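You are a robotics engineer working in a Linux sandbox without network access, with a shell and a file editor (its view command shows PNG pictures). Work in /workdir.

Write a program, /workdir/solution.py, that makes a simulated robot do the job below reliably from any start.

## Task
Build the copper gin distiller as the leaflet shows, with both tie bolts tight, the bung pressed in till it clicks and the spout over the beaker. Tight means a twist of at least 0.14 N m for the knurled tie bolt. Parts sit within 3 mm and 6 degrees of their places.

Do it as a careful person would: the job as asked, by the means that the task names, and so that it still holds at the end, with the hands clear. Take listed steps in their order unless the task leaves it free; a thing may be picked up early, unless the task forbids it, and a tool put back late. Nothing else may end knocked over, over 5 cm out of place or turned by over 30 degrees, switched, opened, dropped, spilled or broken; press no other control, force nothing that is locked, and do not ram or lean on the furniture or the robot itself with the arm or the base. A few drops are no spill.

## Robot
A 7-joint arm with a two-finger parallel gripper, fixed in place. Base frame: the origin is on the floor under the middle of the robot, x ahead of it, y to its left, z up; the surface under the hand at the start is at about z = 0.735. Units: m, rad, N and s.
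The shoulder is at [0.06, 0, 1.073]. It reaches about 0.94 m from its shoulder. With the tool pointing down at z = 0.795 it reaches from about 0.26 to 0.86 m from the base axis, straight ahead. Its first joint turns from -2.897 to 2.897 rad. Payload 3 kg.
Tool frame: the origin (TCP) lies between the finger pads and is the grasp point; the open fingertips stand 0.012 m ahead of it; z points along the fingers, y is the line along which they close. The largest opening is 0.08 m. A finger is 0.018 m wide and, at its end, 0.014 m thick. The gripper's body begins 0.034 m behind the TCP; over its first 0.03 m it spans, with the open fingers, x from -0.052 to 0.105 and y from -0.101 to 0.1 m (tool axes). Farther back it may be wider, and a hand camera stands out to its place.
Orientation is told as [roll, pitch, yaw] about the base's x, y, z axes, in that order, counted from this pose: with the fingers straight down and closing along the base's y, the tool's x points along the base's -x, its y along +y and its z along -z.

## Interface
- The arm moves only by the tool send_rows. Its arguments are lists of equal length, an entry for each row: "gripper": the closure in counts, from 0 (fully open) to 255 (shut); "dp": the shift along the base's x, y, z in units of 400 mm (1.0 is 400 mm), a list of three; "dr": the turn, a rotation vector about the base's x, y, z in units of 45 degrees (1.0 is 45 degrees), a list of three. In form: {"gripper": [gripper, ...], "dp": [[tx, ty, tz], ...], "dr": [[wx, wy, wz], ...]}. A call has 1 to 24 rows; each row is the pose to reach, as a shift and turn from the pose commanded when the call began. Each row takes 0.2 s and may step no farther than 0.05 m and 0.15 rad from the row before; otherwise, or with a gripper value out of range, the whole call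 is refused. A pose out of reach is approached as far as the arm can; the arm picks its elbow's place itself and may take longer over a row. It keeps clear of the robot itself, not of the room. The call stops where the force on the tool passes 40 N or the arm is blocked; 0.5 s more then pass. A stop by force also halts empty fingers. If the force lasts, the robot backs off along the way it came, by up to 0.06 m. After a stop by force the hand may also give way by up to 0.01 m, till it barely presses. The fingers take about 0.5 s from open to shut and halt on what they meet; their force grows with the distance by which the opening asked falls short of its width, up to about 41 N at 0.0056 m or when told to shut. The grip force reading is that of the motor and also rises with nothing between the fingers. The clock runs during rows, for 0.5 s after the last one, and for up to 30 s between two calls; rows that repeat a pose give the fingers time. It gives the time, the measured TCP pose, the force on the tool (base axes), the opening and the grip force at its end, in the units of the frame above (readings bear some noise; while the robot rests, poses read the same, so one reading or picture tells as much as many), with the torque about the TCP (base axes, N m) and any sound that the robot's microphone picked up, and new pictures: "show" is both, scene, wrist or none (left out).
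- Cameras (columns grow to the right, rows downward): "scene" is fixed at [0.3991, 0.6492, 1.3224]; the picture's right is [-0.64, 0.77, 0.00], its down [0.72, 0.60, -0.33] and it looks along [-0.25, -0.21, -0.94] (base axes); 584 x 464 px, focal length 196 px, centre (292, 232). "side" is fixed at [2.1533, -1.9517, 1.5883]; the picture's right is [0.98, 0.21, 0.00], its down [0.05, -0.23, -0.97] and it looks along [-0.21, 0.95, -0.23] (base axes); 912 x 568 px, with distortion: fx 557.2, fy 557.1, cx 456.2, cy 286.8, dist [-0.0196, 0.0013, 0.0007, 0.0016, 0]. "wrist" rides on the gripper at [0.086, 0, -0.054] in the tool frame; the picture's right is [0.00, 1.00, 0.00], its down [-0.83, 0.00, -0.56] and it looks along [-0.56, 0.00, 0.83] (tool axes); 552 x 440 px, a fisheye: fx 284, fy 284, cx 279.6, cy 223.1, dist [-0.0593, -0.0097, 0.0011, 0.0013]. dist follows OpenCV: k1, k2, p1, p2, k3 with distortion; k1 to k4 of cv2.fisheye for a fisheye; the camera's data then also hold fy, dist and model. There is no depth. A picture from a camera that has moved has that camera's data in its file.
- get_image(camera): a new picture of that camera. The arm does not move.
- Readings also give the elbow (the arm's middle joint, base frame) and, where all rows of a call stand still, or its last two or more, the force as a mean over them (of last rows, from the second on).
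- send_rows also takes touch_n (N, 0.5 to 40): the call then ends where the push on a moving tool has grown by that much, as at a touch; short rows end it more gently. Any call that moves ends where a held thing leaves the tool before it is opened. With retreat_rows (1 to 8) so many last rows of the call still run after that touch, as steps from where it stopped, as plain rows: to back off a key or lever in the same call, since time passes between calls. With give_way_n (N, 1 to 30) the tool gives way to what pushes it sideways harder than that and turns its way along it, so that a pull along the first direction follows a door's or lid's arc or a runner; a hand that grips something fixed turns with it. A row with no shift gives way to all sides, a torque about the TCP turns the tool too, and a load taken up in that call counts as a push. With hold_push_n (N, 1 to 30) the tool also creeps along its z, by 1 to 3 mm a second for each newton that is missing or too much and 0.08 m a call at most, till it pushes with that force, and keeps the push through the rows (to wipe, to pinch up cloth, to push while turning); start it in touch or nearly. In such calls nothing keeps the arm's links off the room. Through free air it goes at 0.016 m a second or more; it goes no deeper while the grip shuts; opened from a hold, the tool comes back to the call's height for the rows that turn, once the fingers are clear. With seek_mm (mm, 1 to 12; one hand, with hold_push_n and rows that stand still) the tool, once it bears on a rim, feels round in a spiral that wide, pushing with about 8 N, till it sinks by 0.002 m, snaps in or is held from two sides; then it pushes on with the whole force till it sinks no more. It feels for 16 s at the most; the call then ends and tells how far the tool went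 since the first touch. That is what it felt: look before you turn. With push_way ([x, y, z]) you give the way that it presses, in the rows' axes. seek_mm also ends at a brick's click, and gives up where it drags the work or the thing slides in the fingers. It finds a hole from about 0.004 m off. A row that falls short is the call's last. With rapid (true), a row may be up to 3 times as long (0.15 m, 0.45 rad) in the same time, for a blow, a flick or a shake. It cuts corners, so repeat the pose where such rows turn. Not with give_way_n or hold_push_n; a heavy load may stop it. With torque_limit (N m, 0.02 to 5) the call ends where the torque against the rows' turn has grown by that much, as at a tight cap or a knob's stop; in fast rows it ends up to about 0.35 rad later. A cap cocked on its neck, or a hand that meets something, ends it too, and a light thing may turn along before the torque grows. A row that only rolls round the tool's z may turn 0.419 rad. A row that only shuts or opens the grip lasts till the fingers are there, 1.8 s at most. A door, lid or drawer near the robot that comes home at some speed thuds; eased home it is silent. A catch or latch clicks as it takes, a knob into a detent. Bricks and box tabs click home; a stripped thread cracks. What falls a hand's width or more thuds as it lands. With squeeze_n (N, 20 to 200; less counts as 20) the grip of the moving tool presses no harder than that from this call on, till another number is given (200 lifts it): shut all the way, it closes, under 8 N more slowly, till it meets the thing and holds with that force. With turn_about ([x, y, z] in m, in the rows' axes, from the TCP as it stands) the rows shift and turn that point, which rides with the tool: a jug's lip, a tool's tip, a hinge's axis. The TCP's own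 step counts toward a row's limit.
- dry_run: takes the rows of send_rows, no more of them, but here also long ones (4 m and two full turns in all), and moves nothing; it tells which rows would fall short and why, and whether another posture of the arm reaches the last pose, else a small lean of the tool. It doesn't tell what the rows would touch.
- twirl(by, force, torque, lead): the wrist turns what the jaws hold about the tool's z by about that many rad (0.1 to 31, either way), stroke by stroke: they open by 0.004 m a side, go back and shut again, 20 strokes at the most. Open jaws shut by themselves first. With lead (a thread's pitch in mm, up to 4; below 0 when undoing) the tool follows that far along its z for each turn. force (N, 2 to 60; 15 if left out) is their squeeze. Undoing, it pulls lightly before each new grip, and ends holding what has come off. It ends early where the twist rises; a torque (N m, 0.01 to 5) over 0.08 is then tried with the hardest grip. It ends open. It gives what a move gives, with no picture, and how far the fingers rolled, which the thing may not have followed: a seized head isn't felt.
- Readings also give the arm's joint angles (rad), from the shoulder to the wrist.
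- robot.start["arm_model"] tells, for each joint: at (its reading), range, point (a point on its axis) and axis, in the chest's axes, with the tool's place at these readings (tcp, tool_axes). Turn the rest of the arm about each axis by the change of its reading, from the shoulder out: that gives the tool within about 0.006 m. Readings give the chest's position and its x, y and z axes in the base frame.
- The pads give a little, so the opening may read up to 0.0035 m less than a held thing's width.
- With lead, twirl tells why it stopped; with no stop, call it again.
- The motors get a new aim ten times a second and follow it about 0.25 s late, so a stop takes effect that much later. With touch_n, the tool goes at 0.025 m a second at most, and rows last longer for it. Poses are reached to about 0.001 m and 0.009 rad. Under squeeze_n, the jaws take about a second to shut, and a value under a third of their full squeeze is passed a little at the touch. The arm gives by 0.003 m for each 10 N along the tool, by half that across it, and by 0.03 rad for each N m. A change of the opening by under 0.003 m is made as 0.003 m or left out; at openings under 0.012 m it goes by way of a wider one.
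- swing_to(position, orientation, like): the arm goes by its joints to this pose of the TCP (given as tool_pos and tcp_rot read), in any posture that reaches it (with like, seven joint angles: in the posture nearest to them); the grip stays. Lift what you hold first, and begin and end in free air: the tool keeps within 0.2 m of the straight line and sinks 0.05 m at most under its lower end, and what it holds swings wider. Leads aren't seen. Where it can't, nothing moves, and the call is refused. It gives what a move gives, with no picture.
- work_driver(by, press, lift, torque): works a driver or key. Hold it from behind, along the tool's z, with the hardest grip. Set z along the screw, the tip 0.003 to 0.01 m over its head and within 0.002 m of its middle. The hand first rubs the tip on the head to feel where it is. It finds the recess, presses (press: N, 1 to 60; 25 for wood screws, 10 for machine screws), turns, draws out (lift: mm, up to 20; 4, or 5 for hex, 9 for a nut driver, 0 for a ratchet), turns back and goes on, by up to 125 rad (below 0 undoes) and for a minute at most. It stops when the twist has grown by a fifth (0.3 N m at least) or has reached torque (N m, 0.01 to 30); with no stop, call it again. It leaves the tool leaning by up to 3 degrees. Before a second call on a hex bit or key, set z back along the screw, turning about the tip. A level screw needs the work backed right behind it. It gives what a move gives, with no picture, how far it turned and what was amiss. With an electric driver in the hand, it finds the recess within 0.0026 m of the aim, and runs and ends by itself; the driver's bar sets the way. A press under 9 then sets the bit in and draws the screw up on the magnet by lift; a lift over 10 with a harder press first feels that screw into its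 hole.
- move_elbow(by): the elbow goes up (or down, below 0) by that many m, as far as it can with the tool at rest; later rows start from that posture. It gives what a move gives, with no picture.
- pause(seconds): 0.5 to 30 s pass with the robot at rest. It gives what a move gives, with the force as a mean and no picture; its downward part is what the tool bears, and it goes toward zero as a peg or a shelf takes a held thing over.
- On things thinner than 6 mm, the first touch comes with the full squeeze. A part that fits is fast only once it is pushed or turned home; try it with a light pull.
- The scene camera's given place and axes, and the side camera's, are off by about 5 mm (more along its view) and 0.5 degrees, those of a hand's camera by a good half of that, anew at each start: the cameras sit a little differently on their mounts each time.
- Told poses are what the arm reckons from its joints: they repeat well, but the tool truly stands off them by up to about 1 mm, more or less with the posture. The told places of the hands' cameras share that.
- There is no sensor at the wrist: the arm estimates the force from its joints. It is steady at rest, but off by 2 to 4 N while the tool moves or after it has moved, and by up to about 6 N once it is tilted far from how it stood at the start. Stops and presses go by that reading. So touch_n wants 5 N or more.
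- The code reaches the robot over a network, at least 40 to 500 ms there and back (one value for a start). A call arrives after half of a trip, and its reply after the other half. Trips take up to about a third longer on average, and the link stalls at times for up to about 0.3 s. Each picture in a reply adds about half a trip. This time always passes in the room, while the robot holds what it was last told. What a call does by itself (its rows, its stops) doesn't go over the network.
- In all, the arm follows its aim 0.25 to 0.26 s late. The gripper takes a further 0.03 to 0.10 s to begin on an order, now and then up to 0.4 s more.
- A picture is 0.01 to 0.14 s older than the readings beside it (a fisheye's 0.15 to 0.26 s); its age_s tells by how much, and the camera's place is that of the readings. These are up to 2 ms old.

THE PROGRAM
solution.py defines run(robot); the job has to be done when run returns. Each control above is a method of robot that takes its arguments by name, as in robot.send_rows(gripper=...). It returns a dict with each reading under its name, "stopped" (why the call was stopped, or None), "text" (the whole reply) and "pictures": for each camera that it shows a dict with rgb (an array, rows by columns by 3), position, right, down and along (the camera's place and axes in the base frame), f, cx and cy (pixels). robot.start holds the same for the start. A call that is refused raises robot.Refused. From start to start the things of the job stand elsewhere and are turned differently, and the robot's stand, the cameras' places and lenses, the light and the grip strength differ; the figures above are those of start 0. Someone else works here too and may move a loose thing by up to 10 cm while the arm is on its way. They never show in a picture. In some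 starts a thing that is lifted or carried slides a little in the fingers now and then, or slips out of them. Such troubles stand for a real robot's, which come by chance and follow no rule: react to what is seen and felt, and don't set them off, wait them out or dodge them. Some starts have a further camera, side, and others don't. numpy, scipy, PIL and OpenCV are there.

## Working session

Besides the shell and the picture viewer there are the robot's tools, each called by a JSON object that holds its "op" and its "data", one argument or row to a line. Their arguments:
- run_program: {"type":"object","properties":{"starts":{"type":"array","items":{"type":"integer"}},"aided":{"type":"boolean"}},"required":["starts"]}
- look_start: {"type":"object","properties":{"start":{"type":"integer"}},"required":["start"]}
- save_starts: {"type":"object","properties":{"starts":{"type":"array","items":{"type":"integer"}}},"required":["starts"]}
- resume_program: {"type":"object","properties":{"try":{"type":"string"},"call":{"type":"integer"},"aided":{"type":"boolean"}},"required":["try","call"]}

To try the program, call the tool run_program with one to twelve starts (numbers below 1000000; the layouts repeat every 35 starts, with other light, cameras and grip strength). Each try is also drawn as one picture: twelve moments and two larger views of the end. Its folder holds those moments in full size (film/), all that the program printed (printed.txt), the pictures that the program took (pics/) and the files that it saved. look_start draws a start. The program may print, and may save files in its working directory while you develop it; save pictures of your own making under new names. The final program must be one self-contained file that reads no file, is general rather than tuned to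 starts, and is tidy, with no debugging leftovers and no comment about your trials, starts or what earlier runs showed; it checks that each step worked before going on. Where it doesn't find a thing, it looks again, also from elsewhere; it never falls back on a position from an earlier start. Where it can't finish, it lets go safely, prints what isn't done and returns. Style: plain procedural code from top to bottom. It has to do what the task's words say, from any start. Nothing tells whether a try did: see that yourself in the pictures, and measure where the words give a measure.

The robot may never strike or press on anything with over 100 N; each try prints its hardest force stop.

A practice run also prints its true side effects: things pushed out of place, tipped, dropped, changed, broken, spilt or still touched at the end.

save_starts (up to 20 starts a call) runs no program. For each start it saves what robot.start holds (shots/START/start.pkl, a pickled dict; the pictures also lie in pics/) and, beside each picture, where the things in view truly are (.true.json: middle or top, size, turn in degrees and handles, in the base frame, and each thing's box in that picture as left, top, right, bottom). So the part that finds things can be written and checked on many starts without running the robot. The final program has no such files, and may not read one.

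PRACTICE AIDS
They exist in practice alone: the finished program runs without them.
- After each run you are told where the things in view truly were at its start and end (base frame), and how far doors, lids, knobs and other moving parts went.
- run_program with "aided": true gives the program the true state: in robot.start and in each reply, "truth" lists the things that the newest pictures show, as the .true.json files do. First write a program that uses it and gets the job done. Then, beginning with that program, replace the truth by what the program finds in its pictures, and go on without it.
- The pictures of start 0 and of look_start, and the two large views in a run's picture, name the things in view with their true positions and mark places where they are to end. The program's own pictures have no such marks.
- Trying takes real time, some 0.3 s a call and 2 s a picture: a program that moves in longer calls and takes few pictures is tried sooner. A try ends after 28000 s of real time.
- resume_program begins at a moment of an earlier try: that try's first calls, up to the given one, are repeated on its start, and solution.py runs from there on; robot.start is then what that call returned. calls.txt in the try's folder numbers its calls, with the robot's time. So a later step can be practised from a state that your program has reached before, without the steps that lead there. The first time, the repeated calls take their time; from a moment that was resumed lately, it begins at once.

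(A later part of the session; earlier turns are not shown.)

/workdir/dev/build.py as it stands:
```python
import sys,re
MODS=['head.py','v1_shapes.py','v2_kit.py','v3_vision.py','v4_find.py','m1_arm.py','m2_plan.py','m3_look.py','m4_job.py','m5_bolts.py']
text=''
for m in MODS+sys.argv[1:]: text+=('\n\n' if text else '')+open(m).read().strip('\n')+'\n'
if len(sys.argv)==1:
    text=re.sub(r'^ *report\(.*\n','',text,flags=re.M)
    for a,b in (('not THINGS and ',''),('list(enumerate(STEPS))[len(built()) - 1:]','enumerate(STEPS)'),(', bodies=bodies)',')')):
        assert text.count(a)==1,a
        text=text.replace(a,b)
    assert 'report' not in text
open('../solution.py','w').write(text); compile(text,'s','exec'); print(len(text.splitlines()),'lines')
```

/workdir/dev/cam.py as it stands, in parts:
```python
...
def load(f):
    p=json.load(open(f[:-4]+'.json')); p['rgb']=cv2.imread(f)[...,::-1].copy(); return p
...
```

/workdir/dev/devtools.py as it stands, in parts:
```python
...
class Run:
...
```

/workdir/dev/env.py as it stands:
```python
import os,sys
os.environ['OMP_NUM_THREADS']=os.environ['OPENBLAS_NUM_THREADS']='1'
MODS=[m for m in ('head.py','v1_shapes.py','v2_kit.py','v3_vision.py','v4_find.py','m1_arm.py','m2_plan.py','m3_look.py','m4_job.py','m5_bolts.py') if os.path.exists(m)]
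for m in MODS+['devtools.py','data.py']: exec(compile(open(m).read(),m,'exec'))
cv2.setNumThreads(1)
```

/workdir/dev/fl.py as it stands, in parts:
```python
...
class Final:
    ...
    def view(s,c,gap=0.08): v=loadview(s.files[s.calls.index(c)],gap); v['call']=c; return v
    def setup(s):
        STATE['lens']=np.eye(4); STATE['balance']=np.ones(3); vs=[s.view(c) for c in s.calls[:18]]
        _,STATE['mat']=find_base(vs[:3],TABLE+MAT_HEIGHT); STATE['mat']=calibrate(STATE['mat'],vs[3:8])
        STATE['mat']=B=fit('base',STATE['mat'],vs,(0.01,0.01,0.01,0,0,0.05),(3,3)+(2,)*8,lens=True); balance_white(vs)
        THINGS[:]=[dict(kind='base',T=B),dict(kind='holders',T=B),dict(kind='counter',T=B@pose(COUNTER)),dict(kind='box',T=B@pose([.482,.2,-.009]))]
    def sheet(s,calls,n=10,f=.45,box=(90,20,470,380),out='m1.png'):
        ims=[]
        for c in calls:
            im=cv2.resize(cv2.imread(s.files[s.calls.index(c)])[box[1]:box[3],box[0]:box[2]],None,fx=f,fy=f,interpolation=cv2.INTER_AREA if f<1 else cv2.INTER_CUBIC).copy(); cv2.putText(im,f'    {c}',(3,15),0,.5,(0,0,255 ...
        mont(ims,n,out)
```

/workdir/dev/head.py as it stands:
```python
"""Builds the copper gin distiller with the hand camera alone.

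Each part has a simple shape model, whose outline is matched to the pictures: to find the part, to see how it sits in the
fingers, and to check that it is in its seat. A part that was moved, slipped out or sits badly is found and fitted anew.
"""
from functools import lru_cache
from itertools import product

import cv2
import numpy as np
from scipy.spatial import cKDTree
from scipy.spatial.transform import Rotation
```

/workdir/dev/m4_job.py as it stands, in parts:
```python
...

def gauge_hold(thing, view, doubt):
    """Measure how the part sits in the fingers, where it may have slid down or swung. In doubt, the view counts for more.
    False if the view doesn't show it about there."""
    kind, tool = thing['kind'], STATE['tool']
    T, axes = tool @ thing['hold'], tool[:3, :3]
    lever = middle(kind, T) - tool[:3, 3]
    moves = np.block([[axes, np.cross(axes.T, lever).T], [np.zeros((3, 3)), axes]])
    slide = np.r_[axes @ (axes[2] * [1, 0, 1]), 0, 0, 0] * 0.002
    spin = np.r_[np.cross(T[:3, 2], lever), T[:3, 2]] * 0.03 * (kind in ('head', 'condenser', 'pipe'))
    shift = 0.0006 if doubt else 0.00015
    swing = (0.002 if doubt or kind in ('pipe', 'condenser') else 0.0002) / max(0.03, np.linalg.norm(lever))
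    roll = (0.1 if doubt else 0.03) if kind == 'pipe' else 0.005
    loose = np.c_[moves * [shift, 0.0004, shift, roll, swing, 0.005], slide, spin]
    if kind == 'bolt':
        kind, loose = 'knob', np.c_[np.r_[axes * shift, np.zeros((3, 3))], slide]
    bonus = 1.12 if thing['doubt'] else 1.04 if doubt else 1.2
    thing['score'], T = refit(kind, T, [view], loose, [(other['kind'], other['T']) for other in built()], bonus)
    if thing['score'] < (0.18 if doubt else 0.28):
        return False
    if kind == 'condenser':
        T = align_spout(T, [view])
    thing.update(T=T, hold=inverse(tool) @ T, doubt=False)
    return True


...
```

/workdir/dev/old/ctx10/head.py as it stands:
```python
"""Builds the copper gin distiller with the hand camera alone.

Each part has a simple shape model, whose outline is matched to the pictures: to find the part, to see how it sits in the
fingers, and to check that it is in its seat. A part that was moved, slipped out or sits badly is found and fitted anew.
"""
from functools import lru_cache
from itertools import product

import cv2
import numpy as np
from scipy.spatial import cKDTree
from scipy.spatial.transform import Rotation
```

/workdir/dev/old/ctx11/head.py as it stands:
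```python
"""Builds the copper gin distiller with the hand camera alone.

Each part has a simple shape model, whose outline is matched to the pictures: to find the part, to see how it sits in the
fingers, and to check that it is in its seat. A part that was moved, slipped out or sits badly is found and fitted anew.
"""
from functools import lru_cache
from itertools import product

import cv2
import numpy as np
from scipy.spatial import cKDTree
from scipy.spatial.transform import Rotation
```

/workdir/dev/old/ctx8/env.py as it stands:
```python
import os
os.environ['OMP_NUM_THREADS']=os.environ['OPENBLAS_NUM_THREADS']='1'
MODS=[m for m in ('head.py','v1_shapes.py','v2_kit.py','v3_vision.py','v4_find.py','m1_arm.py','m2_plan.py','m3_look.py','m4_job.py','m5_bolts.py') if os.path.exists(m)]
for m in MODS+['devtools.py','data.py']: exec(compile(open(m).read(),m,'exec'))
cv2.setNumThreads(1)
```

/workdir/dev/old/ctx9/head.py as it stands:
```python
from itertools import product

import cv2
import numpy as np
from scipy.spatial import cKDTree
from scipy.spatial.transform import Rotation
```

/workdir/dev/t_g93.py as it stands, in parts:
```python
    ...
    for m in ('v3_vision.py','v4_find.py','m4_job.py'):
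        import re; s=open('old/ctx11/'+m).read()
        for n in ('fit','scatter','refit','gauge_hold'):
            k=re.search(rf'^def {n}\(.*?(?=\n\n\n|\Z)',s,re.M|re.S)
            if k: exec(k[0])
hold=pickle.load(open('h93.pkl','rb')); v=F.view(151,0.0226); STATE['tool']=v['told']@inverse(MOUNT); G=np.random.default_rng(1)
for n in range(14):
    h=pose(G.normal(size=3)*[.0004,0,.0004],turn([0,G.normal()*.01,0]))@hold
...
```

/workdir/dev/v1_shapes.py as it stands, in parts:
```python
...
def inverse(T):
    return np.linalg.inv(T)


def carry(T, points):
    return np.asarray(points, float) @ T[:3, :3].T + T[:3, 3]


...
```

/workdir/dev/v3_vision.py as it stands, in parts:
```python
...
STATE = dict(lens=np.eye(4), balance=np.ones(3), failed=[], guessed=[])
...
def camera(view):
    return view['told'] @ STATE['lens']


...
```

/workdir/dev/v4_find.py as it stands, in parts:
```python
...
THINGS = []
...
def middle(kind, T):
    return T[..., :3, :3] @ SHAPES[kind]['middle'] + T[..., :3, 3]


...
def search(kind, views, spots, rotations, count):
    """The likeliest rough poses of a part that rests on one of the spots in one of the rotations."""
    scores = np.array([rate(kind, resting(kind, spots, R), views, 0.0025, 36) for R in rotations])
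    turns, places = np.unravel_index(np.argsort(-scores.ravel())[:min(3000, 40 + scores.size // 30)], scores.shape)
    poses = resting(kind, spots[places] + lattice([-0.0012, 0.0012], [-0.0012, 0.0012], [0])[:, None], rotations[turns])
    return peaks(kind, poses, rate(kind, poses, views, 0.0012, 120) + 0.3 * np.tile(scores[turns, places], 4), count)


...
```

```bash
cd /workdir/dev; cat a.txt; python build.py; cat > t_reg.py <<'E'
"""regression of refit on recorded runs: old against new"""
exec(open('env.py').read())
import re
def report(*a): pass
NEW={n:globals()[n] for n in ('fit','scatter','refit','gauge_hold')}
for m in ('v3_vision.py','v4_find.py','m4_job.py'):
    s=open('old/ctx11/'+m).read()
    for n in NEW:
        k=re.search(rf'^def {n}\(.*?(?=\n\n\n|\Z)',s,re.M|re.S)
        if k: exec(k[0])
OLD={n:globals()[n] for n in NEW}
for run in sys.argv[1:]:
    R=Run(run); n=0
    for i,r in enumerate(R.rec):
        if r['tag']!='hold': continue
        big=np.linalg.norm(middle(r['kind'],r['new'])-middle(r['kind'],r['old']))>0.0008 or np.abs(r['new']-r['old'])[:3,:3].max()>0.02
        nx=R.rec[i+1]
        if not big or nx['tag']!='still' or nx['call']!=r['call']: continue
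        v=R.load(nx); out=[]
        for ver in (OLD,NEW):
            globals().update(ver); t=dict(kind=r['kind'],hold=r['old'],doubt=False,T=None); ok=gauge_hold(t,v,r['doubt']); k=r['kind']
            out.append(f"{t['score']:.2f} d {np.round((middle(k,t['hold'])-middle(k,r['old']))*1000,1).tolist()} rot {np.degrees(Rotation.from_matrix(t['hold'][:3,:3]@r['old'][:3,:3].T).as_rotvec()).round(1).tolist()}")
        print(run[-2:],r['call'],k,r['doubt'],out[0],'' if out[0]==out[1] else '=> '+out[1],flush=True)
E
(timeout 400 python -u sim.py 027_start25 25 0 1 "STEPS[:]=STEPS[:3]; w=[w for w in W if w['kind']=='bung'][0]; w['T']=resting('bung',carry(STATE['mat'],[[-.25,-.2,0]]),turn([np.pi,0,0]))[0]; [t for t in THINGS if t['kind']=='bung'][0]['T']=w['T'].copy()" > b.txt 2>&1 &); time timeout 200 python t_reg.py 027_start24 027_start25 027_start26 027_start27 027_start29; cat b.txt
```

```text
The still is built.
ended 342 s 407 MB
1802 lines
24 385 basket False 0.65 d [-0.8, 0.4, 1.9] rot [0.0, 0.2, -0.2] => 0.65 d [-0.8, 0.2, 1.8] rot [-0.0, 0.2, -0.0]
24 405 head False 0.57 d [-0.2, 0.6, 0.3] rot [0.5, 0.1, -5.3] => 0.55 d [0.0, 0.4, 0.2] rot [0.0, 0.0, -5.7]
24 779 condenser False 0.48 d [1.0, -0.6, 0.5] rot [-0.0, -0.3, -8.2] => 0.48 d [0.9, -0.6, 0.5] rot [-0.0, -0.3, -7.7]
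24 897 condenser False 0.49 d [-0.6, 1.1, -0.1] rot [-0.1, -0.2, 3.9] => 0.49 d [-0.5, 1.0, -0.1] rot [-0.1, -0.2, 3.5]
24 920 pipe False 0.64 d [-1.8, -0.0, 1.0] rot [1.0, -3.6, 0.2] => 0.53 d [0.1, 0.1, -0.1] rot [-0.1, 0.3, 0.3]
25 149 bung False 0.61 d [0.0, 0.3, 4.1] rot [-0.2, 0.1, 0.1] => 0.61 d [0.0, 0.3, 4.0] rot [0.0, 0.0, 0.0]
25 517 bolt False 0.47 d [-0.1, 0.1, 1.1] rot [0.0, 0.0, -0.0] => 0.39 d [0.0, 0.0, 0.6] rot [0.0, 0.0, -0.0]
26 351 plate False 0.54 d [-0.5, 0.5, 2.8] rot [-0.2, -0.1, -0.2] => 0.55 d [-0.5, 0.5, 2.9] rot [-0.1, -0.0, -0.0]
26 481 basket False 0.44 d [-0.2, -0.0, 1.1] rot [0.0, 0.0, 0.0] 
27 809 condenser False 0.58 d [-0.6, 0.5, 4.0] rot [0.1, -0.3, 0.7] => 0.59 d [-0.5, 0.6, 3.9] rot [-0.1, -0.4, 0.6]
29 110 beaker False 0.46 d [-0.4, 0.1, 0.8] rot [0.0, 0.0, 0.0] 
29 154 bung False 0.63 d [0.3, 0.4, 2.0] rot [-0.0, 0.4, 0.1] => 0.62 d [0.0, 0.3, 2.2] rot [-0.0, 0.0, 0.0]
29 225 glass False 0.71 d [0.2, 0.7, 1.5] rot [-0.4, 1.2, 0.2] => 0.59 d [-0.0, 0.1, 0.4] rot [-0.0, -0.1, -0.0]
real	0m7.624s
user	0m7.269s
sys	0m0.139s
```

```bash
cd /workdir/dev; timeout 420 python -u sim.py 027_start29 29 0 1 "w=[w for w in W if w['kind']=='pipe'][0]; w['T']=resting('pipe',carry(STATE['mat'],[[.3,-.06,0]]),STATE['mat'][:3,:3]@turn([np.pi/2,0,0]))[0]; [t for t in THINGS if t['kind']=='pipe'][0]['T']=w['T'].copy()" 2>&1 | tail; echo ---; cat b.txt; diff old/final_031.py ../solution.py; awk 'length>135' ../solution.py | head
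```

```text
Looking for the pipe again.
The still is built.
ended 221 s 262 MB
---
Looking for the bung again.
Looking for the bung again.
Looking for the bung again.
Looking for the bung again.
The still is built.
ended 158 s 391 MB
431c431
< def fit(kind, T, views, freedom=(0.005, 0.005, 0.003, 0.2, 0.2, 0.2), reaches=(4, 3, 3, 2, 2, 2), screens=(), lens=False):
---
> def fit(kind, T, views, freedom=(0.005, 0.005, 0.003, 0.2, 0.2, 0.2), reaches=(4, 3, 3, 2, 2, 2), screens=(), lens=False, made=0):
433c433,434
<     (six sizes, or a matrix with such moves as its columns). With lens, the camera's seat on the hand is fitted too."""
---
>     (six sizes, or a matrix with such moves as its columns); made is how much of each move it took to get to T.
>     With lens, the camera's seat on the hand is fitted too."""
436c437
<     total = np.zeros(moves.shape[1] + 6)
---
>     total = np.r_[np.zeros(moves.shape[1]) + made, np.zeros(6)]
628c629
<     """Poses strewn round T within about three times the moves, and how far off each one is."""
---
>     """Poses strewn round T within about three times the moves, and how much of each move each one has made."""
632c633
<     return pose(centre + changes[:, :3], turn(changes[:, 3:])) @ shifted(T, -centre), (draws ** 2).sum(1)
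---
>     return pose(centre + changes[:, :3], turn(changes[:, 3:])) @ shifted(T, -centre), draws
654,656c655,658
<     poses, offsets = scatter(kind, T, moves, 2500)
<     scores = rate(kind, poses, views, 0.0012, 100, 0) - 0.002 * offsets
<     found = [fit(kind, start, views, moves * 0.5, (4, 3, 2, 2, 2), screens) for start in (T, *poses[np.argsort(-scores)[:9:3]])]
---
>     poses, draws = scatter(kind, T, moves, 2500)
>     scores = rate(kind, poses, views, 0.0012, 100, 0) - 0.002 * (draws ** 2).sum(1)
>     found = [fit(kind, T, views, moves * 0.5, (4, 3, 2, 2, 2), screens)]
>     found += [fit(kind, poses[k], views, moves, (4, 3, 2, 2, 2), screens, made=draws[k]) for k in np.argsort(-scores)[:9:3]]
904c906
<              pipe=[(11.8, 42), (11.8, 15.5, -62.5), (11.8, 15.5, 62.5)])
---
>              pipe=[(11.8, 42), (11.8, 17, -62.5), (11.8, 17, 62.5)])
1012c1014
<     hand can get, and what speaks against that. It should end upright, or else on its side, but not upside down again."""
---
>     hand can get, and what speaks against its tilt. It should end upright, or else on its side, but not upside down again."""
1018c1020
<     return fall, 100 * fall + 3 * ill + 15 * np.maximum(0, tilt - (1.2 if kind in ('plate', 'head') else 1.65)) + LEANS ** 2
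---
>     return fall, 3 * ill + 15 * np.maximum(0, tilt - (1.2 if kind in ('plate', 'head') else 1.65)) + LEANS ** 2
1037c1039,1040
<     cost[live] += releases(kind, inverse(grips[live]))[1].min(1)
---
>     falls, ills = releases(kind, inverse(grips[live]))
>     cost[live] += (100 * falls + ills).min(1)
1067c1070
<     that it won't roll off; None if there is none."""
---
>     that it won't roll off; None if there is none. To stand the pipe up, the hand only gets low enough beside the mat."""
1074c1077,1080
<     (falls,), (ills,) = releases(kind, thing['hold'][None])
---
>     if kind == 'pipe':
>         brinks = carry(STATE['mat'], np.vstack([lattice([MAT[0] + 0.03, MAT[1] - 0.03], [-0.16, -0.08, 0], [0]),
>                                                 lattice(np.arange(-0.3, 0.41, 0.1), [MAT[2] + 0.03, MAT[3] - 0.03], [0])]))
>         spots = np.vstack([spots, brinks[np.abs(np.linalg.norm(brinks[:, :2], axis=1) - 0.58) < 0.18]])
1077c1083
<     parts = resting(kind, spots[which] + (0.001 + falls[leans, None]) * UP, rotations)
---
>     parts = resting(kind, spots[which] + 0.001 * UP, rotations)
1078a1085,1086
>     falls = np.maximum(0.009 - height_over_ground(tools, corners(HAND)), 0.004 - height_over_ground(tools, corners(FINGER))).clip(0)
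>     tools = shifted(tools, falls[:, None] * UP)
1080c1088,1089
<     cost = ills[leans] + np.cos(np.radians(yaws)) ** 2 + 0.1 * which + 12 * ramp(room, 0.04, 0) ** 2
---
>     cost = releases(kind, thing['hold'][None])[1][0, leans] + falls * (450 if kind == 'pipe' else 100)
>     cost += np.cos(np.radians(yaws)) ** 2 * (kind != 'pipe') + 0.1 * np.minimum(which, 8) + 12 * ramp(room, 0.04, 0) ** 2
1089c1098
<            chamber=(1, 0.36, 0.46, 0.43), plate=(3, 0.3, 0.42, 0.43), glass=(3, 0.22, 0.42, 0.43), bung=(1, 0.3, 0.45, 0.48),
---
>            chamber=(1, 0.36, 0.46, 0.43), plate=(3, 0.3, 0.42, 0.43), glass=(3, 0.22, 0.42, 0.43), bung=(1, 0.26, 0.45, 0.48),
1190c1199
<     if kind in HOLDERS or T[2, 2] < 0.95 or np.ptp(foot) > 0 or abs(upright[2, 3] - foot[0]) > 0.003:
---
>     if kind == 'bolt' or T[2, 2] < 0.95 or np.ptp(foot) > 0 or abs(upright[2, 3] - foot[0]) > 0.004:
1292c1301,1302
<     """Look closely where a missing part seems to be. Gives the best match there, as a thing."""
---
>     """Look closely where a missing part seems to be: on the ground, or perched on the boiler's fittings.
>     Gives the best match there, as a thing."""
1294,1295c1304,1309
<     found = matches(kind, views, spots_round(kind, middle(kind, T), 0.008 + 0.5 * size_of(kind)), guesses, 2, 4)
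<     score, T = found[0]
---
>     spots = spots_round(kind, middle(kind, T), 0.008 + 0.5 * size_of(kind))
>     found = matches(kind, views, spots, guesses, 2, 4)
>     spots = spots[spots[:, 2] > STATE['mat'][2, 3] + 0.05]
>     if found[0][0] < KIT[kind][2] and len(spots):
>         found += matches(kind, views, spots + 0.014 * UP, [], 2, 4)
>     score, T = max(found, key=lambda entry: entry[0])
1339c1353
<          ('condenser', 'base', (*POST, 89.2), 21), ('pipe', 'head condenser', (0, 0, 31), 13)]
---
>          ('condenser', 'base', (*POST, 89.2), 21), ('pipe', 'head condenser', (0, 0, 29.5), 14.5)]
1401c1415,1416
<     thing['score'], T = refit(kind, T, [view], loose, [(other['kind'], other['T']) for other in built()], 1.04 if doubt else 1.2)
---
>     bonus = 1.12 if thing['doubt'] else 1.04 if doubt else 1.2
>     thing['score'], T = refit(kind, T, [view], loose, [(other['kind'], other['T']) for other in built()], bonus)
1513c1528
<         home = enter(robot, thing, step, depth, proud + min(0.6 * (depth - proud), 0.005), proud - 0.006)
---
>         home = enter(robot, thing, step, depth, proud + min(0.6 * (depth - proud), 0.005), proud - 0.008)
1663c1678
<     for _ in range(12):
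---
>     for _ in range(18):
```

```bash
cd /workdir/dev; cp ../solution.py old/final_032.py; cp head.py v[1-4]_*.py m[1-5]_*.py old/ctx12/; pgrep -fa sim.py; free -m | head -2; df -h /workdir | tail -1
```

```text
               total        used        free      shared  buff/cache   available
Mem:            3984         334        3505          13         384        3650
/dev/vda        252G  4.7G   77G   6% /
```

{"op": "run_program", "data": {
  "starts": [63,41,42,35,48,54]
}}

```text
start 63: the program ran to its end; ended at 2599 s after 945 calls; force stops 0; side effects: none; picture: runs/032_start63/film.png
truly, at the start (base frame, m): bubble plate middle [0.608, 0.285, 0.763], turned -90.0 degrees; bubble cap middle [0.607, 0.539, 0.748], turned 83.0 degrees; sight glass middle [0.615, 0.459, 0.758], turned 0.0 degrees; bubble plate middle [0.405, 0.012, 0.756], turned -168.0 degrees; bubble cap middle [0.369, 0.497, 0.752], turned -80.0 degrees; sight glass middle [0.522, 0.477, 0.758], turned 145.0 degrees; bubble plate middle [0.321, 0.148, 0.754], turned -80.0 degrees; bubble cap middle [0.428, 0.365, 0.752], turned -90.0 degrees; sight glass middle [0.428, 0.445, 0.758], turned -90.0 degrees; botanical chamber middle [0.558, -0.116, 0.764], turned -93.0 degrees; botanical basket middle [0.422, 0.133, 0.757], turned -133.0 degrees; distiller head middle [0.378, -0.291, 0.766], turned 178.0 degrees; condenser middle [0.54, -0.214, 0.831], turned 131.0 degrees; swan neck pipe middle [0.448, -0.165, 0.773], turned -90.0 degrees; dial thermometer middle [0.492, -0.384, 0.753], turned 43.0 degrees; receiving beaker middle [0.39, -0.079, 0.771], turned 114.0 degrees
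truly, at the end (base frame, m): sight glass middle [0.573, 0.138, 0.851], turned -124.0 degrees; bubble plate middle [0.573, 0.139, 0.873], turned -169.0 degrees; sight glass middle [0.573, 0.139, 0.917], turned 75.0 degrees; bubble plate middle [0.573, 0.139, 0.906], turned -82.0 degrees; sight glass middle [0.573, 0.14, 0.884], turned -120.0 degrees; botanical chamber middle [0.573, 0.139, 0.947], turned -38.0 degrees; botanical basket middle [0.573, 0.139, 0.947], turned -154.0 degrees; distiller head middle [0.572, 0.138, 0.985], turned -89.0 degrees; condenser middle [0.561, 0.014, 0.92], turned -89.0 degrees; swan neck pipe middle [0.573, 0.076, 1.022], turned -89.0 degrees; dial thermometer middle [0.546, 0.178, 0.84], turned 120.0 degrees; receiving beaker middle [0.52, 0.013, 0.785], turned -76.0 degrees; knurled tie bolt middle [0.526, 0.138, 0.906], turned -157.0 degrees; knurled tie bolt middle [0.618, 0.139, 0.906], turned 93.0 degrees; filler bung middle [0.599, 0.178, 0.836], turned -171.0 degrees; distiller boiler middle [0.573, 0.092, 0.8], turned -90.0 degrees
The condenser slipped out of the fingers.
Looking for the condenser again.
The still is built.

start 41: the program ran to its end; ended at 2072 s after 928 calls; force stops 0; side effects: none; picture: runs/032_start41/film.png
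truly, at the start (base frame, m): bubble plate middle [0.654, 0.352, 0.756], turned -10.0 degrees; bubble cap middle [0.512, 0.371, 0.752], turned -128.0 degrees; sight glass middle [0.569, 0.575, 0.758], turned 59.0 degrees; bubble plate middle [0.385, 0.138, 0.756], turned 33.0 degrees; bubble cap middle [0.499, 0.433, 0.752], turned -68.0 degrees; sight glass middle [0.518, 0.495, 0.758], turned -90.0 degrees; bubble plate middle [0.343, 0.442, 0.756], turned 164.0 degrees; bubble cap middle [0.428, 0.415, 0.752], turned -90.0 degrees; sight glass middle [0.428, 0.495, 0.758], turned -90.0 degrees; botanical chamber middle [0.608, -0.045, 0.764], turned -90.0 degrees; botanical basket middle [0.518, -0.04, 0.757], turned -90.0 degrees; distiller head middle [0.557, -0.189, 0.766], turned 13.0 degrees; condenser middle [0.448, -0.286, 0.831], turned -67.0 degrees; swan neck pipe middle [0.448, -0.115, 0.773], turned -90.0 degrees; dial thermometer middle [0.361, -0.217, 0.762], turned 106.0 degrees; receiving beaker middle [0.409, 0.285, 0.771], turned 77.0 degrees
truly, at the end (base frame, m): bubble plate middle [0.575, 0.191, 0.84], turned -59.0 degrees; sight glass middle [0.574, 0.192, 0.917], turned 138.0 degrees; bubble plate middle [0.575, 0.192, 0.873], turned 27.0 degrees; sight glass middle [0.574, 0.191, 0.851], turned -75.0 degrees; bubble plate middle [0.575, 0.192, 0.906], turned 92.0 degrees; sight glass middle [0.575, 0.192, 0.884], turned -95.0 degrees; botanical chamber middle [0.574, 0.191, 0.947], turned -83.0 degrees; botanical basket middle [0.574, 0.19, 0.947], turned -62.0 degrees; distiller head middle [0.574, 0.191, 0.985], turned 90.0 degrees; condenser middle [0.563, 0.066, 0.92], turned -89.0 degrees; swan neck pipe middle [0.575,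 0.128, 1.022], turned -90.0 degrees; dial thermometer middle [0.547, 0.231, 0.84], turned 132.0 degrees; receiving beaker middle [0.522, 0.068, 0.785], turned -169.0 degrees; knurled tie bolt middle [0.528, 0.191, 0.906], turned 24.0 degrees; knurled tie bolt middle [0.62, 0.192, 0.906], turned -153.0 degrees; distiller boiler middle [0.574, 0.144, 0.8], turned -90.0 degrees
Looking for the glass again.
The still is built.

start 42: the program ran to its end; ended at 1953 s after 831 calls; force stops 0; side effects: none; picture: runs/032_start42/film.png
truly, at the start (base frame, m): bubble plate middle [0.727, -0.178, 0.76], turned -132.0 degrees; bubble cap middle [0.789, 0.066, 0.752], turned -105.0 degrees; sight glass middle [0.851, 0.033, 0.758], turned 139.0 degrees; bubble plate middle [0.375, -0.11, 0.756], turned 22.0 degrees; bubble cap middle [0.612, -0.028, 0.752], turned -43.0 degrees; sight glass middle [0.554, 0.054, 0.758], turned 121.0 degrees; bubble plate middle [0.61, 0.125, 0.756], turned -103.0 degrees; bubble cap middle [0.631, 0.026, 0.752], turned -135.0 degrees; sight glass middle [0.688, 0.083, 0.758], turned -135.0 degrees; botanical chamber middle [0.432, -0.438, 0.764], turned 137.0 degrees; botanical basket middle [0.373, -0.359, 0.757], turned -135.0 degrees; distiller head middle [0.39, -0.517, 0.766], turned 53.0 degrees; condenser middle [0.136, -0.366, 0.831], turned 115.0 degrees; swan neck pipe middle [0.271, -0.363, 0.773], turned -135.0 degrees; dial thermometer middle [0.179, -0.569, 0.753], turned 171.0 degrees; receiving beaker middle [0.392, -0.213, 0.771], turned 133.0 degrees
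truly, at the end (base frame, m): bubble plate middle [0.576, -0.235, 0.84], turned -165.0 degrees; bubble cap middle [0.577, -0.234, 0.915], turned -150.0 degrees; sight glass middle [0.576, -0.234, 0.917], turned -175.0 degrees; bubble plate middle [0.577, -0.234, 0.873], turned 15.0 degrees; sight glass middle [0.576, -0.235, 0.851], turned 62.0 degrees; bubble plate middle [0.577, -0.234, 0.906], turned -161.0 degrees; bubble cap middle [0.577, -0.233, 0.882], turned -139.0 degrees; sight glass middle [0.577, -0.234, 0.884], turned -140.0 degrees; botanical chamber middle [0.576, -0.234, 0.947], turned -176.0 degrees; botanical basket middle [0.577, -0.233, 0.947], turned -94.0 degrees; distiller head middle [0.576, -0.235, 0.985], turned -135.0 degrees; condenser middle [0.48, -0.315, 0.92], turned -134.0 degrees; swan neck pipe middle [0.532, -0.279, 1.022], turned -134.0 degrees; dial thermometer middle [0.586, -0.187, 0.84], turned -144.0 degrees; receiving beaker middle [0.451, -0.286, 0.785], turned -52.0 degrees; knurled tie bolt middle [0.543, -0.202, 0.906], turned -20.0 degrees
The still is built.

start 35: the program ran to its end; ended at 2424 s after 905 calls; force stops 0; side effects: none; picture: runs/032_start35/film.png
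truly, at the start (base frame, m): bubble plate middle [0.243, 0.597, 0.762], turned -120.0 degrees; bubble cap middle [0.036, 0.699, 0.752], turned 97.0 degrees; sight glass middle [0.017, 0.484, 0.758], turned 54.0 degrees; bubble plate middle [-0.064, 0.542, 0.756], turned 139.0 degrees; bubble cap middle [0.073, 0.767, 0.747], turned 97.0 degrees; sight glass middle [0.171, 0.704, 0.758], turned -53.0 degrees; bubble plate middle [0.071, 0.381, 0.753], turned -17.0 degrees; bubble cap middle [0.08, 0.525, 0.752], turned -45.0 degrees; sight glass middle [0.023, 0.582, 0.758], turned -45.0 degrees; botanical chamber middle [0.521, 0.307, 0.764], turned 53.0 degrees; botanical basket middle [0.25, 0.255, 0.757], turned -133.0 degrees; distiller head middle [0.575, 0.242, 0.766], turned -45.0 degrees; condenser middle [0.716, 0.073, 0.822], turned -38.0 degrees; swan neck pipe middle [0.469, 0.165, 0.773], turned -45.0 degrees; dial thermometer middle [0.508, 0.052, 0.762], turned 135.0 degrees; receiving beaker middle [0.314, 0.293, 0.771], turned -44.0 degrees
truly, at the end (base frame, m): sight glass middle [0.343, 0.47, 0.884], turned -11.0 degrees; bubble plate middle [0.343, 0.47, 0.906], turned 128.0 degrees; sight glass middle [0.343, 0.469, 0.851], turned -119.0 degrees; bubble plate middle [0.343, 0.47, 0.873], turned -1.0 degrees; sight glass middle [0.343, 0.47, 0.917], turned -40.0 degrees; botanical chamber middle [0.342, 0.469, 0.947], turned 67.0 degrees; botanical basket middle [0.342, 0.469, 0.947], turned 171.0 degrees; distiller head middle [0.342, 0.469, 0.985], turned -46.0 degrees; condenser middle [0.422, 0.372, 0.92], turned -44.0 degrees; swan neck pipe middle [0.386, 0.425, 1.022], turned -45.0 degrees; dial thermometer middle [0.295, 0.478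, 0.84], turned -121.0 degrees; receiving beaker middle [0.393, 0.344, 0.785], turned 130.0 degrees; knurled tie bolt middle [0.309, 0.436, 0.907], turned 159.0 degrees; knurled tie bolt middle [0.374, 0.501, 0.907], turned 21.0 degrees; filler bung middle [0.333, 0.516, 0.836], turned -140.0 degrees; distiller boiler middle [0.375, 0.436, 0.8], turned -45.0 degrees
The still is built.

start 48: the program ran to its end; ended at 2497 s after 1015 calls; force stops 0; side effects: none; picture: runs/032_start48/film.png
truly, at the start (base frame, m): bubble plate middle [0.579, 0.242, 0.761], turned -172.0 degrees; bubble cap middle [0.558, 0.315, 0.752], turned -90.0 degrees; sight glass middle [0.486, 0.497, 0.755], turned -140.0 degrees; bubble plate middle [0.468, 0.235, 0.763], turned -90.0 degrees; bubble cap middle [0.49, 0.316, 0.752], turned 79.0 degrees; sight glass middle [0.515, 0.386, 0.758], turned 62.0 degrees; bubble plate middle [0.342, 0.195, 0.756], turned -122.0 degrees; bubble cap middle [0.378, 0.315, 0.752], turned -90.0 degrees; sight glass middle [0.378, 0.395, 0.758], turned -90.0 degrees; botanical chamber middle [0.641, -0.231, 0.755], turned -13.0 degrees; botanical basket middle [0.468, -0.14, 0.757], turned -90.0 degrees; distiller head middle [0.528, -0.235, 0.766], turned -90.0 degrees; condenser middle [0.356, -0.339, 0.831], turned 1.0 degrees; swan neck pipe middle [0.398, -0.215, 0.773], turned -90.0 degrees; dial thermometer middle [0.449, -0.335, 0.762], turned -120.0 degrees; receiving beaker middle [0.346, 0.016, 0.771], turned -45.0 degrees
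truly, at the end (base frame, m): bubble plate middle [0.523, 0.093, 0.873], turned 169.0 degrees; sight glass middle [0.523, 0.093, 0.917], turned -162.0 degrees; bubble plate middle [0.522, 0.092, 0.84], turned -109.0 degrees; bubble cap middle [0.522, 0.094, 0.882], turned 44.0 degrees; sight glass middle [0.523, 0.092, 0.851], turned 57.0 degrees; bubble plate middle [0.523, 0.094, 0.906], turned 178.0 degrees; bubble cap middle [0.522, 0.094, 0.915], turned -111.0 degrees; sight glass middle [0.522, 0.093, 0.884], turned -165.0 degrees; botanical chamber middle [0.523, 0.092, 0.947], turned -7.0 degrees; botanical basket middle [0.522, 0.092, 0.947], turned 11.0 degrees; distiller head middle [0.522, 0.092, 0.985], turned -90.0 degrees; condenser middle [0.511, -0.034, 0.92], turned -90.0 degrees; swan neck pipe middle [0.523, 0.029, 1.022], turned -90.0 degrees; dial thermometer middle [0.495, 0.132, 0.84], turned -115.0 degrees; receiving beaker middle [0.47, -0.033, 0.785], turned 145.0 degrees; knurled tie bolt middle [0.476, 0.092, 0.906], turned -21.0 degrees
The cap slipped out of the fingers.
Looking for the cap again.
The glass slipped out of the fingers.
Looking for the glass again.
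The chamber slipped out of the fingers.
Looking for the chamber again.
The still is built.

start 54: the program ran to its end; ended at 1532 s after 786 calls; force stops 0; side effects: none; picture: runs/032_start54/film.png
truly, at the start (base frame, m): bubble plate middle [0.295, 0.65, 0.762], turned 56.0 degrees; bubble cap middle [0.222, 0.67, 0.752], turned -60.0 degrees; sight glass middle [0.102, 0.694, 0.758], turned 28.0 degrees; bubble plate middle [0.235, 0.568, 0.763], turned -45.0 degrees; bubble cap middle [0.131, 0.793, 0.752], turned -157.0 degrees; sight glass middle [0.187, 0.627, 0.758], turned 42.0 degrees; bubble plate middle [0.142, 0.481, 0.759], turned -130.0 degrees; bubble cap middle [0.115, 0.561, 0.752], turned -45.0 degrees; sight glass middle [0.059, 0.617, 0.758], turned -45.0 degrees; botanical chamber middle [0.568, 0.363, 0.764], turned -45.0 degrees; botanical basket middle [0.207, 0.38, 0.757], turned -96.0 degrees; distiller head middle [0.639, 0.311, 0.766], turned 117.0 degrees; condenser middle [0.493, 0.051, 0.831], turned -16.0 degrees; swan neck pipe middle [0.504, 0.2, 0.773], turned -45.0 degrees; dial thermometer middle [0.622, 0.156, 0.762], turned 32.0 degrees; receiving beaker middle [0.306, 0.368, 0.771], turned 21.0 degrees
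truly, at the end (base frame, m): bubble plate middle [0.378, 0.504, 0.873], turned 26.0 degrees; sight glass middle [0.378, 0.504, 0.884], turned -35.0 degrees; bubble plate middle [0.377, 0.503, 0.84], turned -61.0 degrees; bubble cap middle [0.379, 0.504, 0.915], turned 164.0 degrees; sight glass middle [0.378, 0.503, 0.851], turned 3.0 degrees; bubble plate middle [0.378, 0.504, 0.906], turned -131.0 degrees; sight glass middle [0.378, 0.504, 0.917], turned -89.0 degrees; botanical chamber middle [0.378, 0.503, 0.947], turned 1.0 degrees; botanical basket middle [0.379, 0.504, 0.947], turned 160.0 degrees; distiller head middle [0.377, 0.503, 0.985], turned 134.0 degrees; condenser middle [0.493, 0.051, 0.831], turned -16.0 degrees; swan neck pipe middle [0.504, 0.2, 0.773], turned -45.0 degrees; dial thermometer middle [0.33, 0.512, 0.84], turned 124.0 degrees; receiving beaker middle [0.429, 0.378, 0.785], turned -178.0 degrees; knurled tie bolt middle [0.344, 0.471, 0.914], turned 153.0 degrees; filler bung middle [0.368, 0.55, 0.836], turned -56.0 degrees
Looking for the glass again.
Looking for the bolt again.
The bolt slipped out of the fingers.
Looking for the bolt again.
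The bolt slipped out of the fingers.
Looking for the bolt again.
Looking for the bolt again.
Not done: bolt, condenser, pipe.
```

```bash
cd /workdir/dev; cat > tmp.py <<'E'
exec(open('fl.py').read())
F=Final('032_start54'); cs=[c for c in F.calls if c>440]; print(len(cs),cs)
F.sheet(cs[:55],n=11,f=.4); F.sheet(cs[55:],n=11,f=.4,out='m2.png')
E
python tmp.py
```

```text
80 [444, 446, 451, 455, 458, 464, 466, 471, 475, 478, 485, 489, 494, 498, 502, 507, 514, 517, 529, 533, 539, 544, 549, 555, 559, 562, 578, 582, 588, 593, 596, 599, 602, 606, 611, 614, 617, 623, 626, 629, 632, 636, 640, 644, 647, 653, 656, 663, 665, 668, 670, 672, 677, 682, 684, 688, 693, 699, 704, 707, 710, 713, 717, 721, 724, 727, 733, 738, 744, 749, 752, 755, 758, 763, 767, 770, 773, 776, 779, 785]
```

View /workdir/runs/032_start54/film.png

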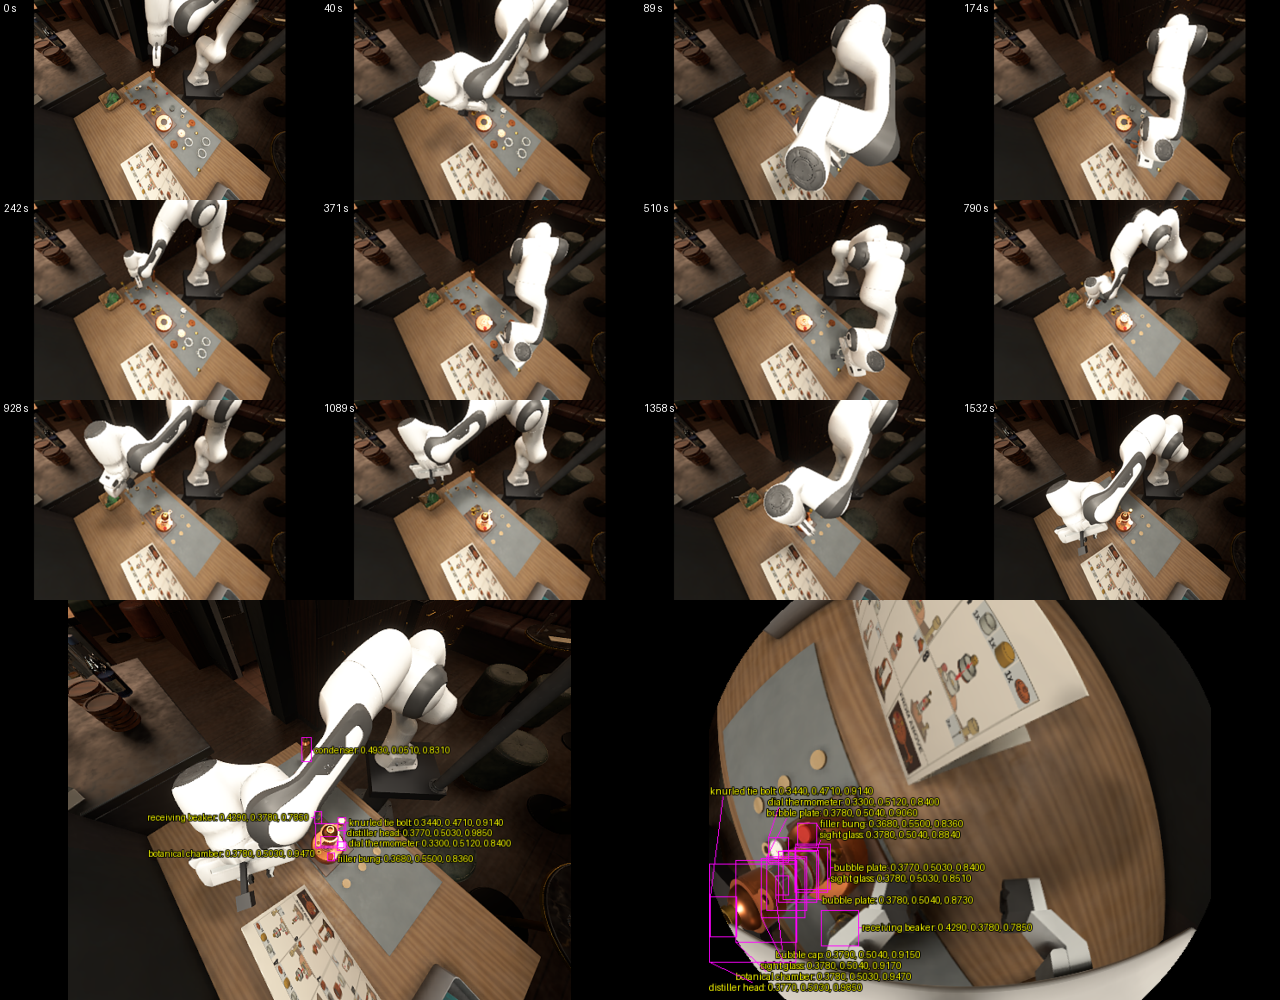

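View /workdir/dev/m1.png

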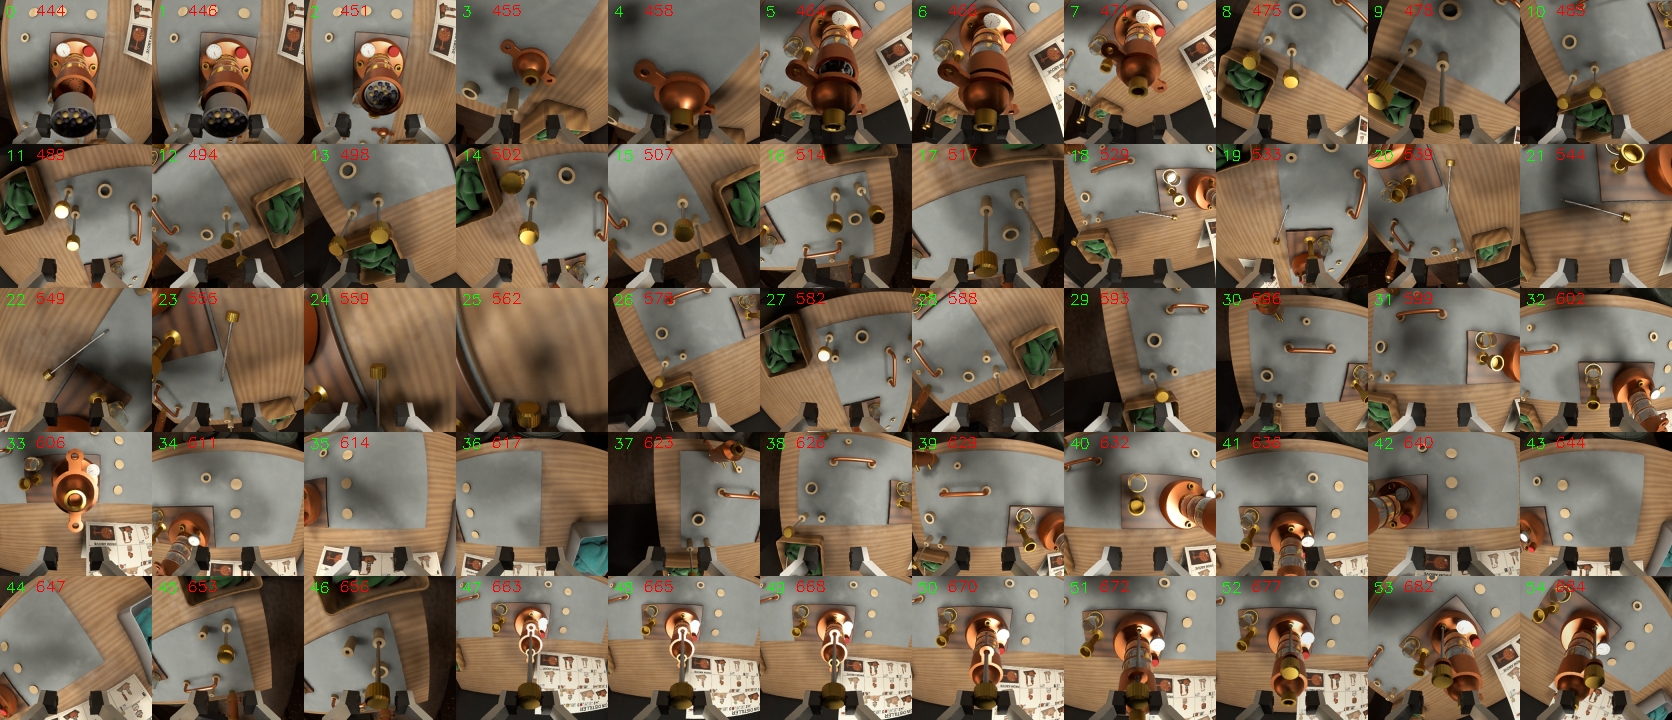

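View /workdir/dev/m2.png

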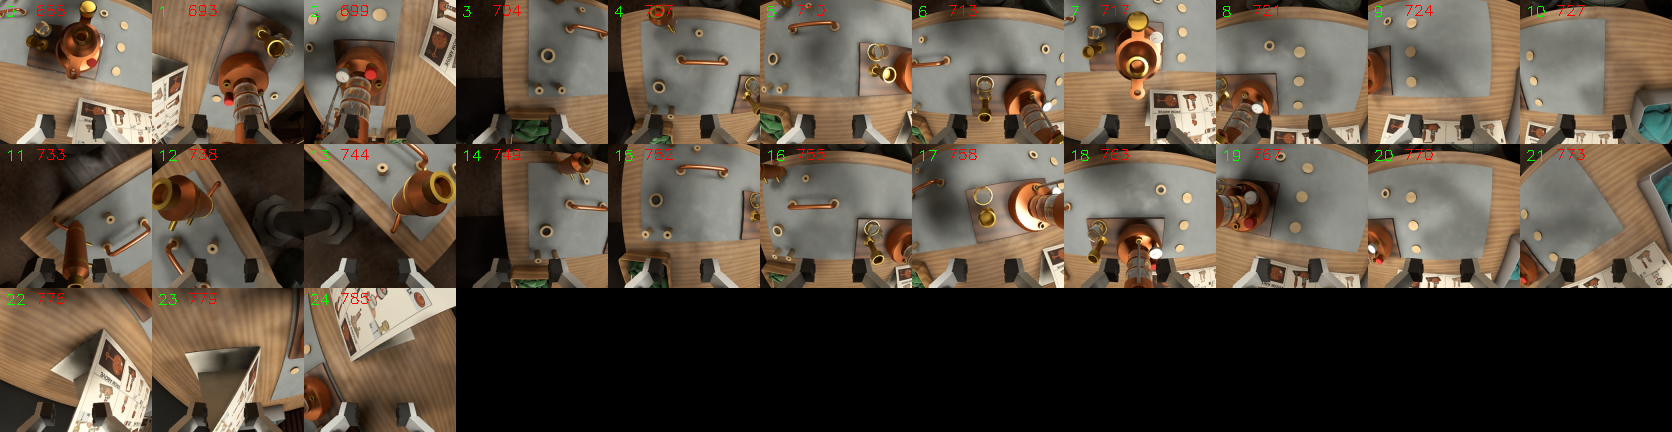

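```bash
cd /workdir/dev; sed -n 560,580p ../runs/032_start54/calls.txt | tr '\n' ';'; cat > tmp.py <<'E'
exec(open('fl.py').read())
F=Final('032_start54'); F.setup(); pickle.dump((THINGS,STATE),open('s54.pkl','wb'))
F.sheet([578,582,588,593,626,653,707,752],n=4,f=.95,box=(20,0,540,440))
print(STATE['mat'])
for c in (578,582,588): print(carry(inverse(STATE['mat']),camera(F.view(c))[:3,3]))
E
python tmp.py
```

```text
560 1023.6 s send_rows;561 1025.8 s send_rows;562 1025.9 s get_image;563 1027.3 s send_rows;564 1028.7 s send_rows;565 1030.1 s send_rows;566 1032.2 s send_rows;567 1035.2 s send_rows;568 1038.0 s send_rows;569 1039.5 s swing_to;570 1042.7 s send_rows;571 1043.1 s send_rows;572 1044.1 s send_rows;573 1045.9 s send_rows;574 1047.4 s send_rows;575 1050.4 s send_rows;576 1053.4 s send_rows;577 1054.6 s send_rows;578 1054.7 s get_image;579 1057.5 s send_rows;580 1059.5 s send_rows;[[ 0.70751835  0.70669498  0.          0.37719515]
 [-0.70669498  0.70751835  0.          0.50395165]
 [ 0.          0.          1.          0.74397144]
 [ 0.          0.          0.          1.        ]]
[ 0.35985664 -0.03793261  0.37398345]
[0.51724751 0.01598705 0.33593455]
[0.29449734 0.11448082 0.33604353]
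```

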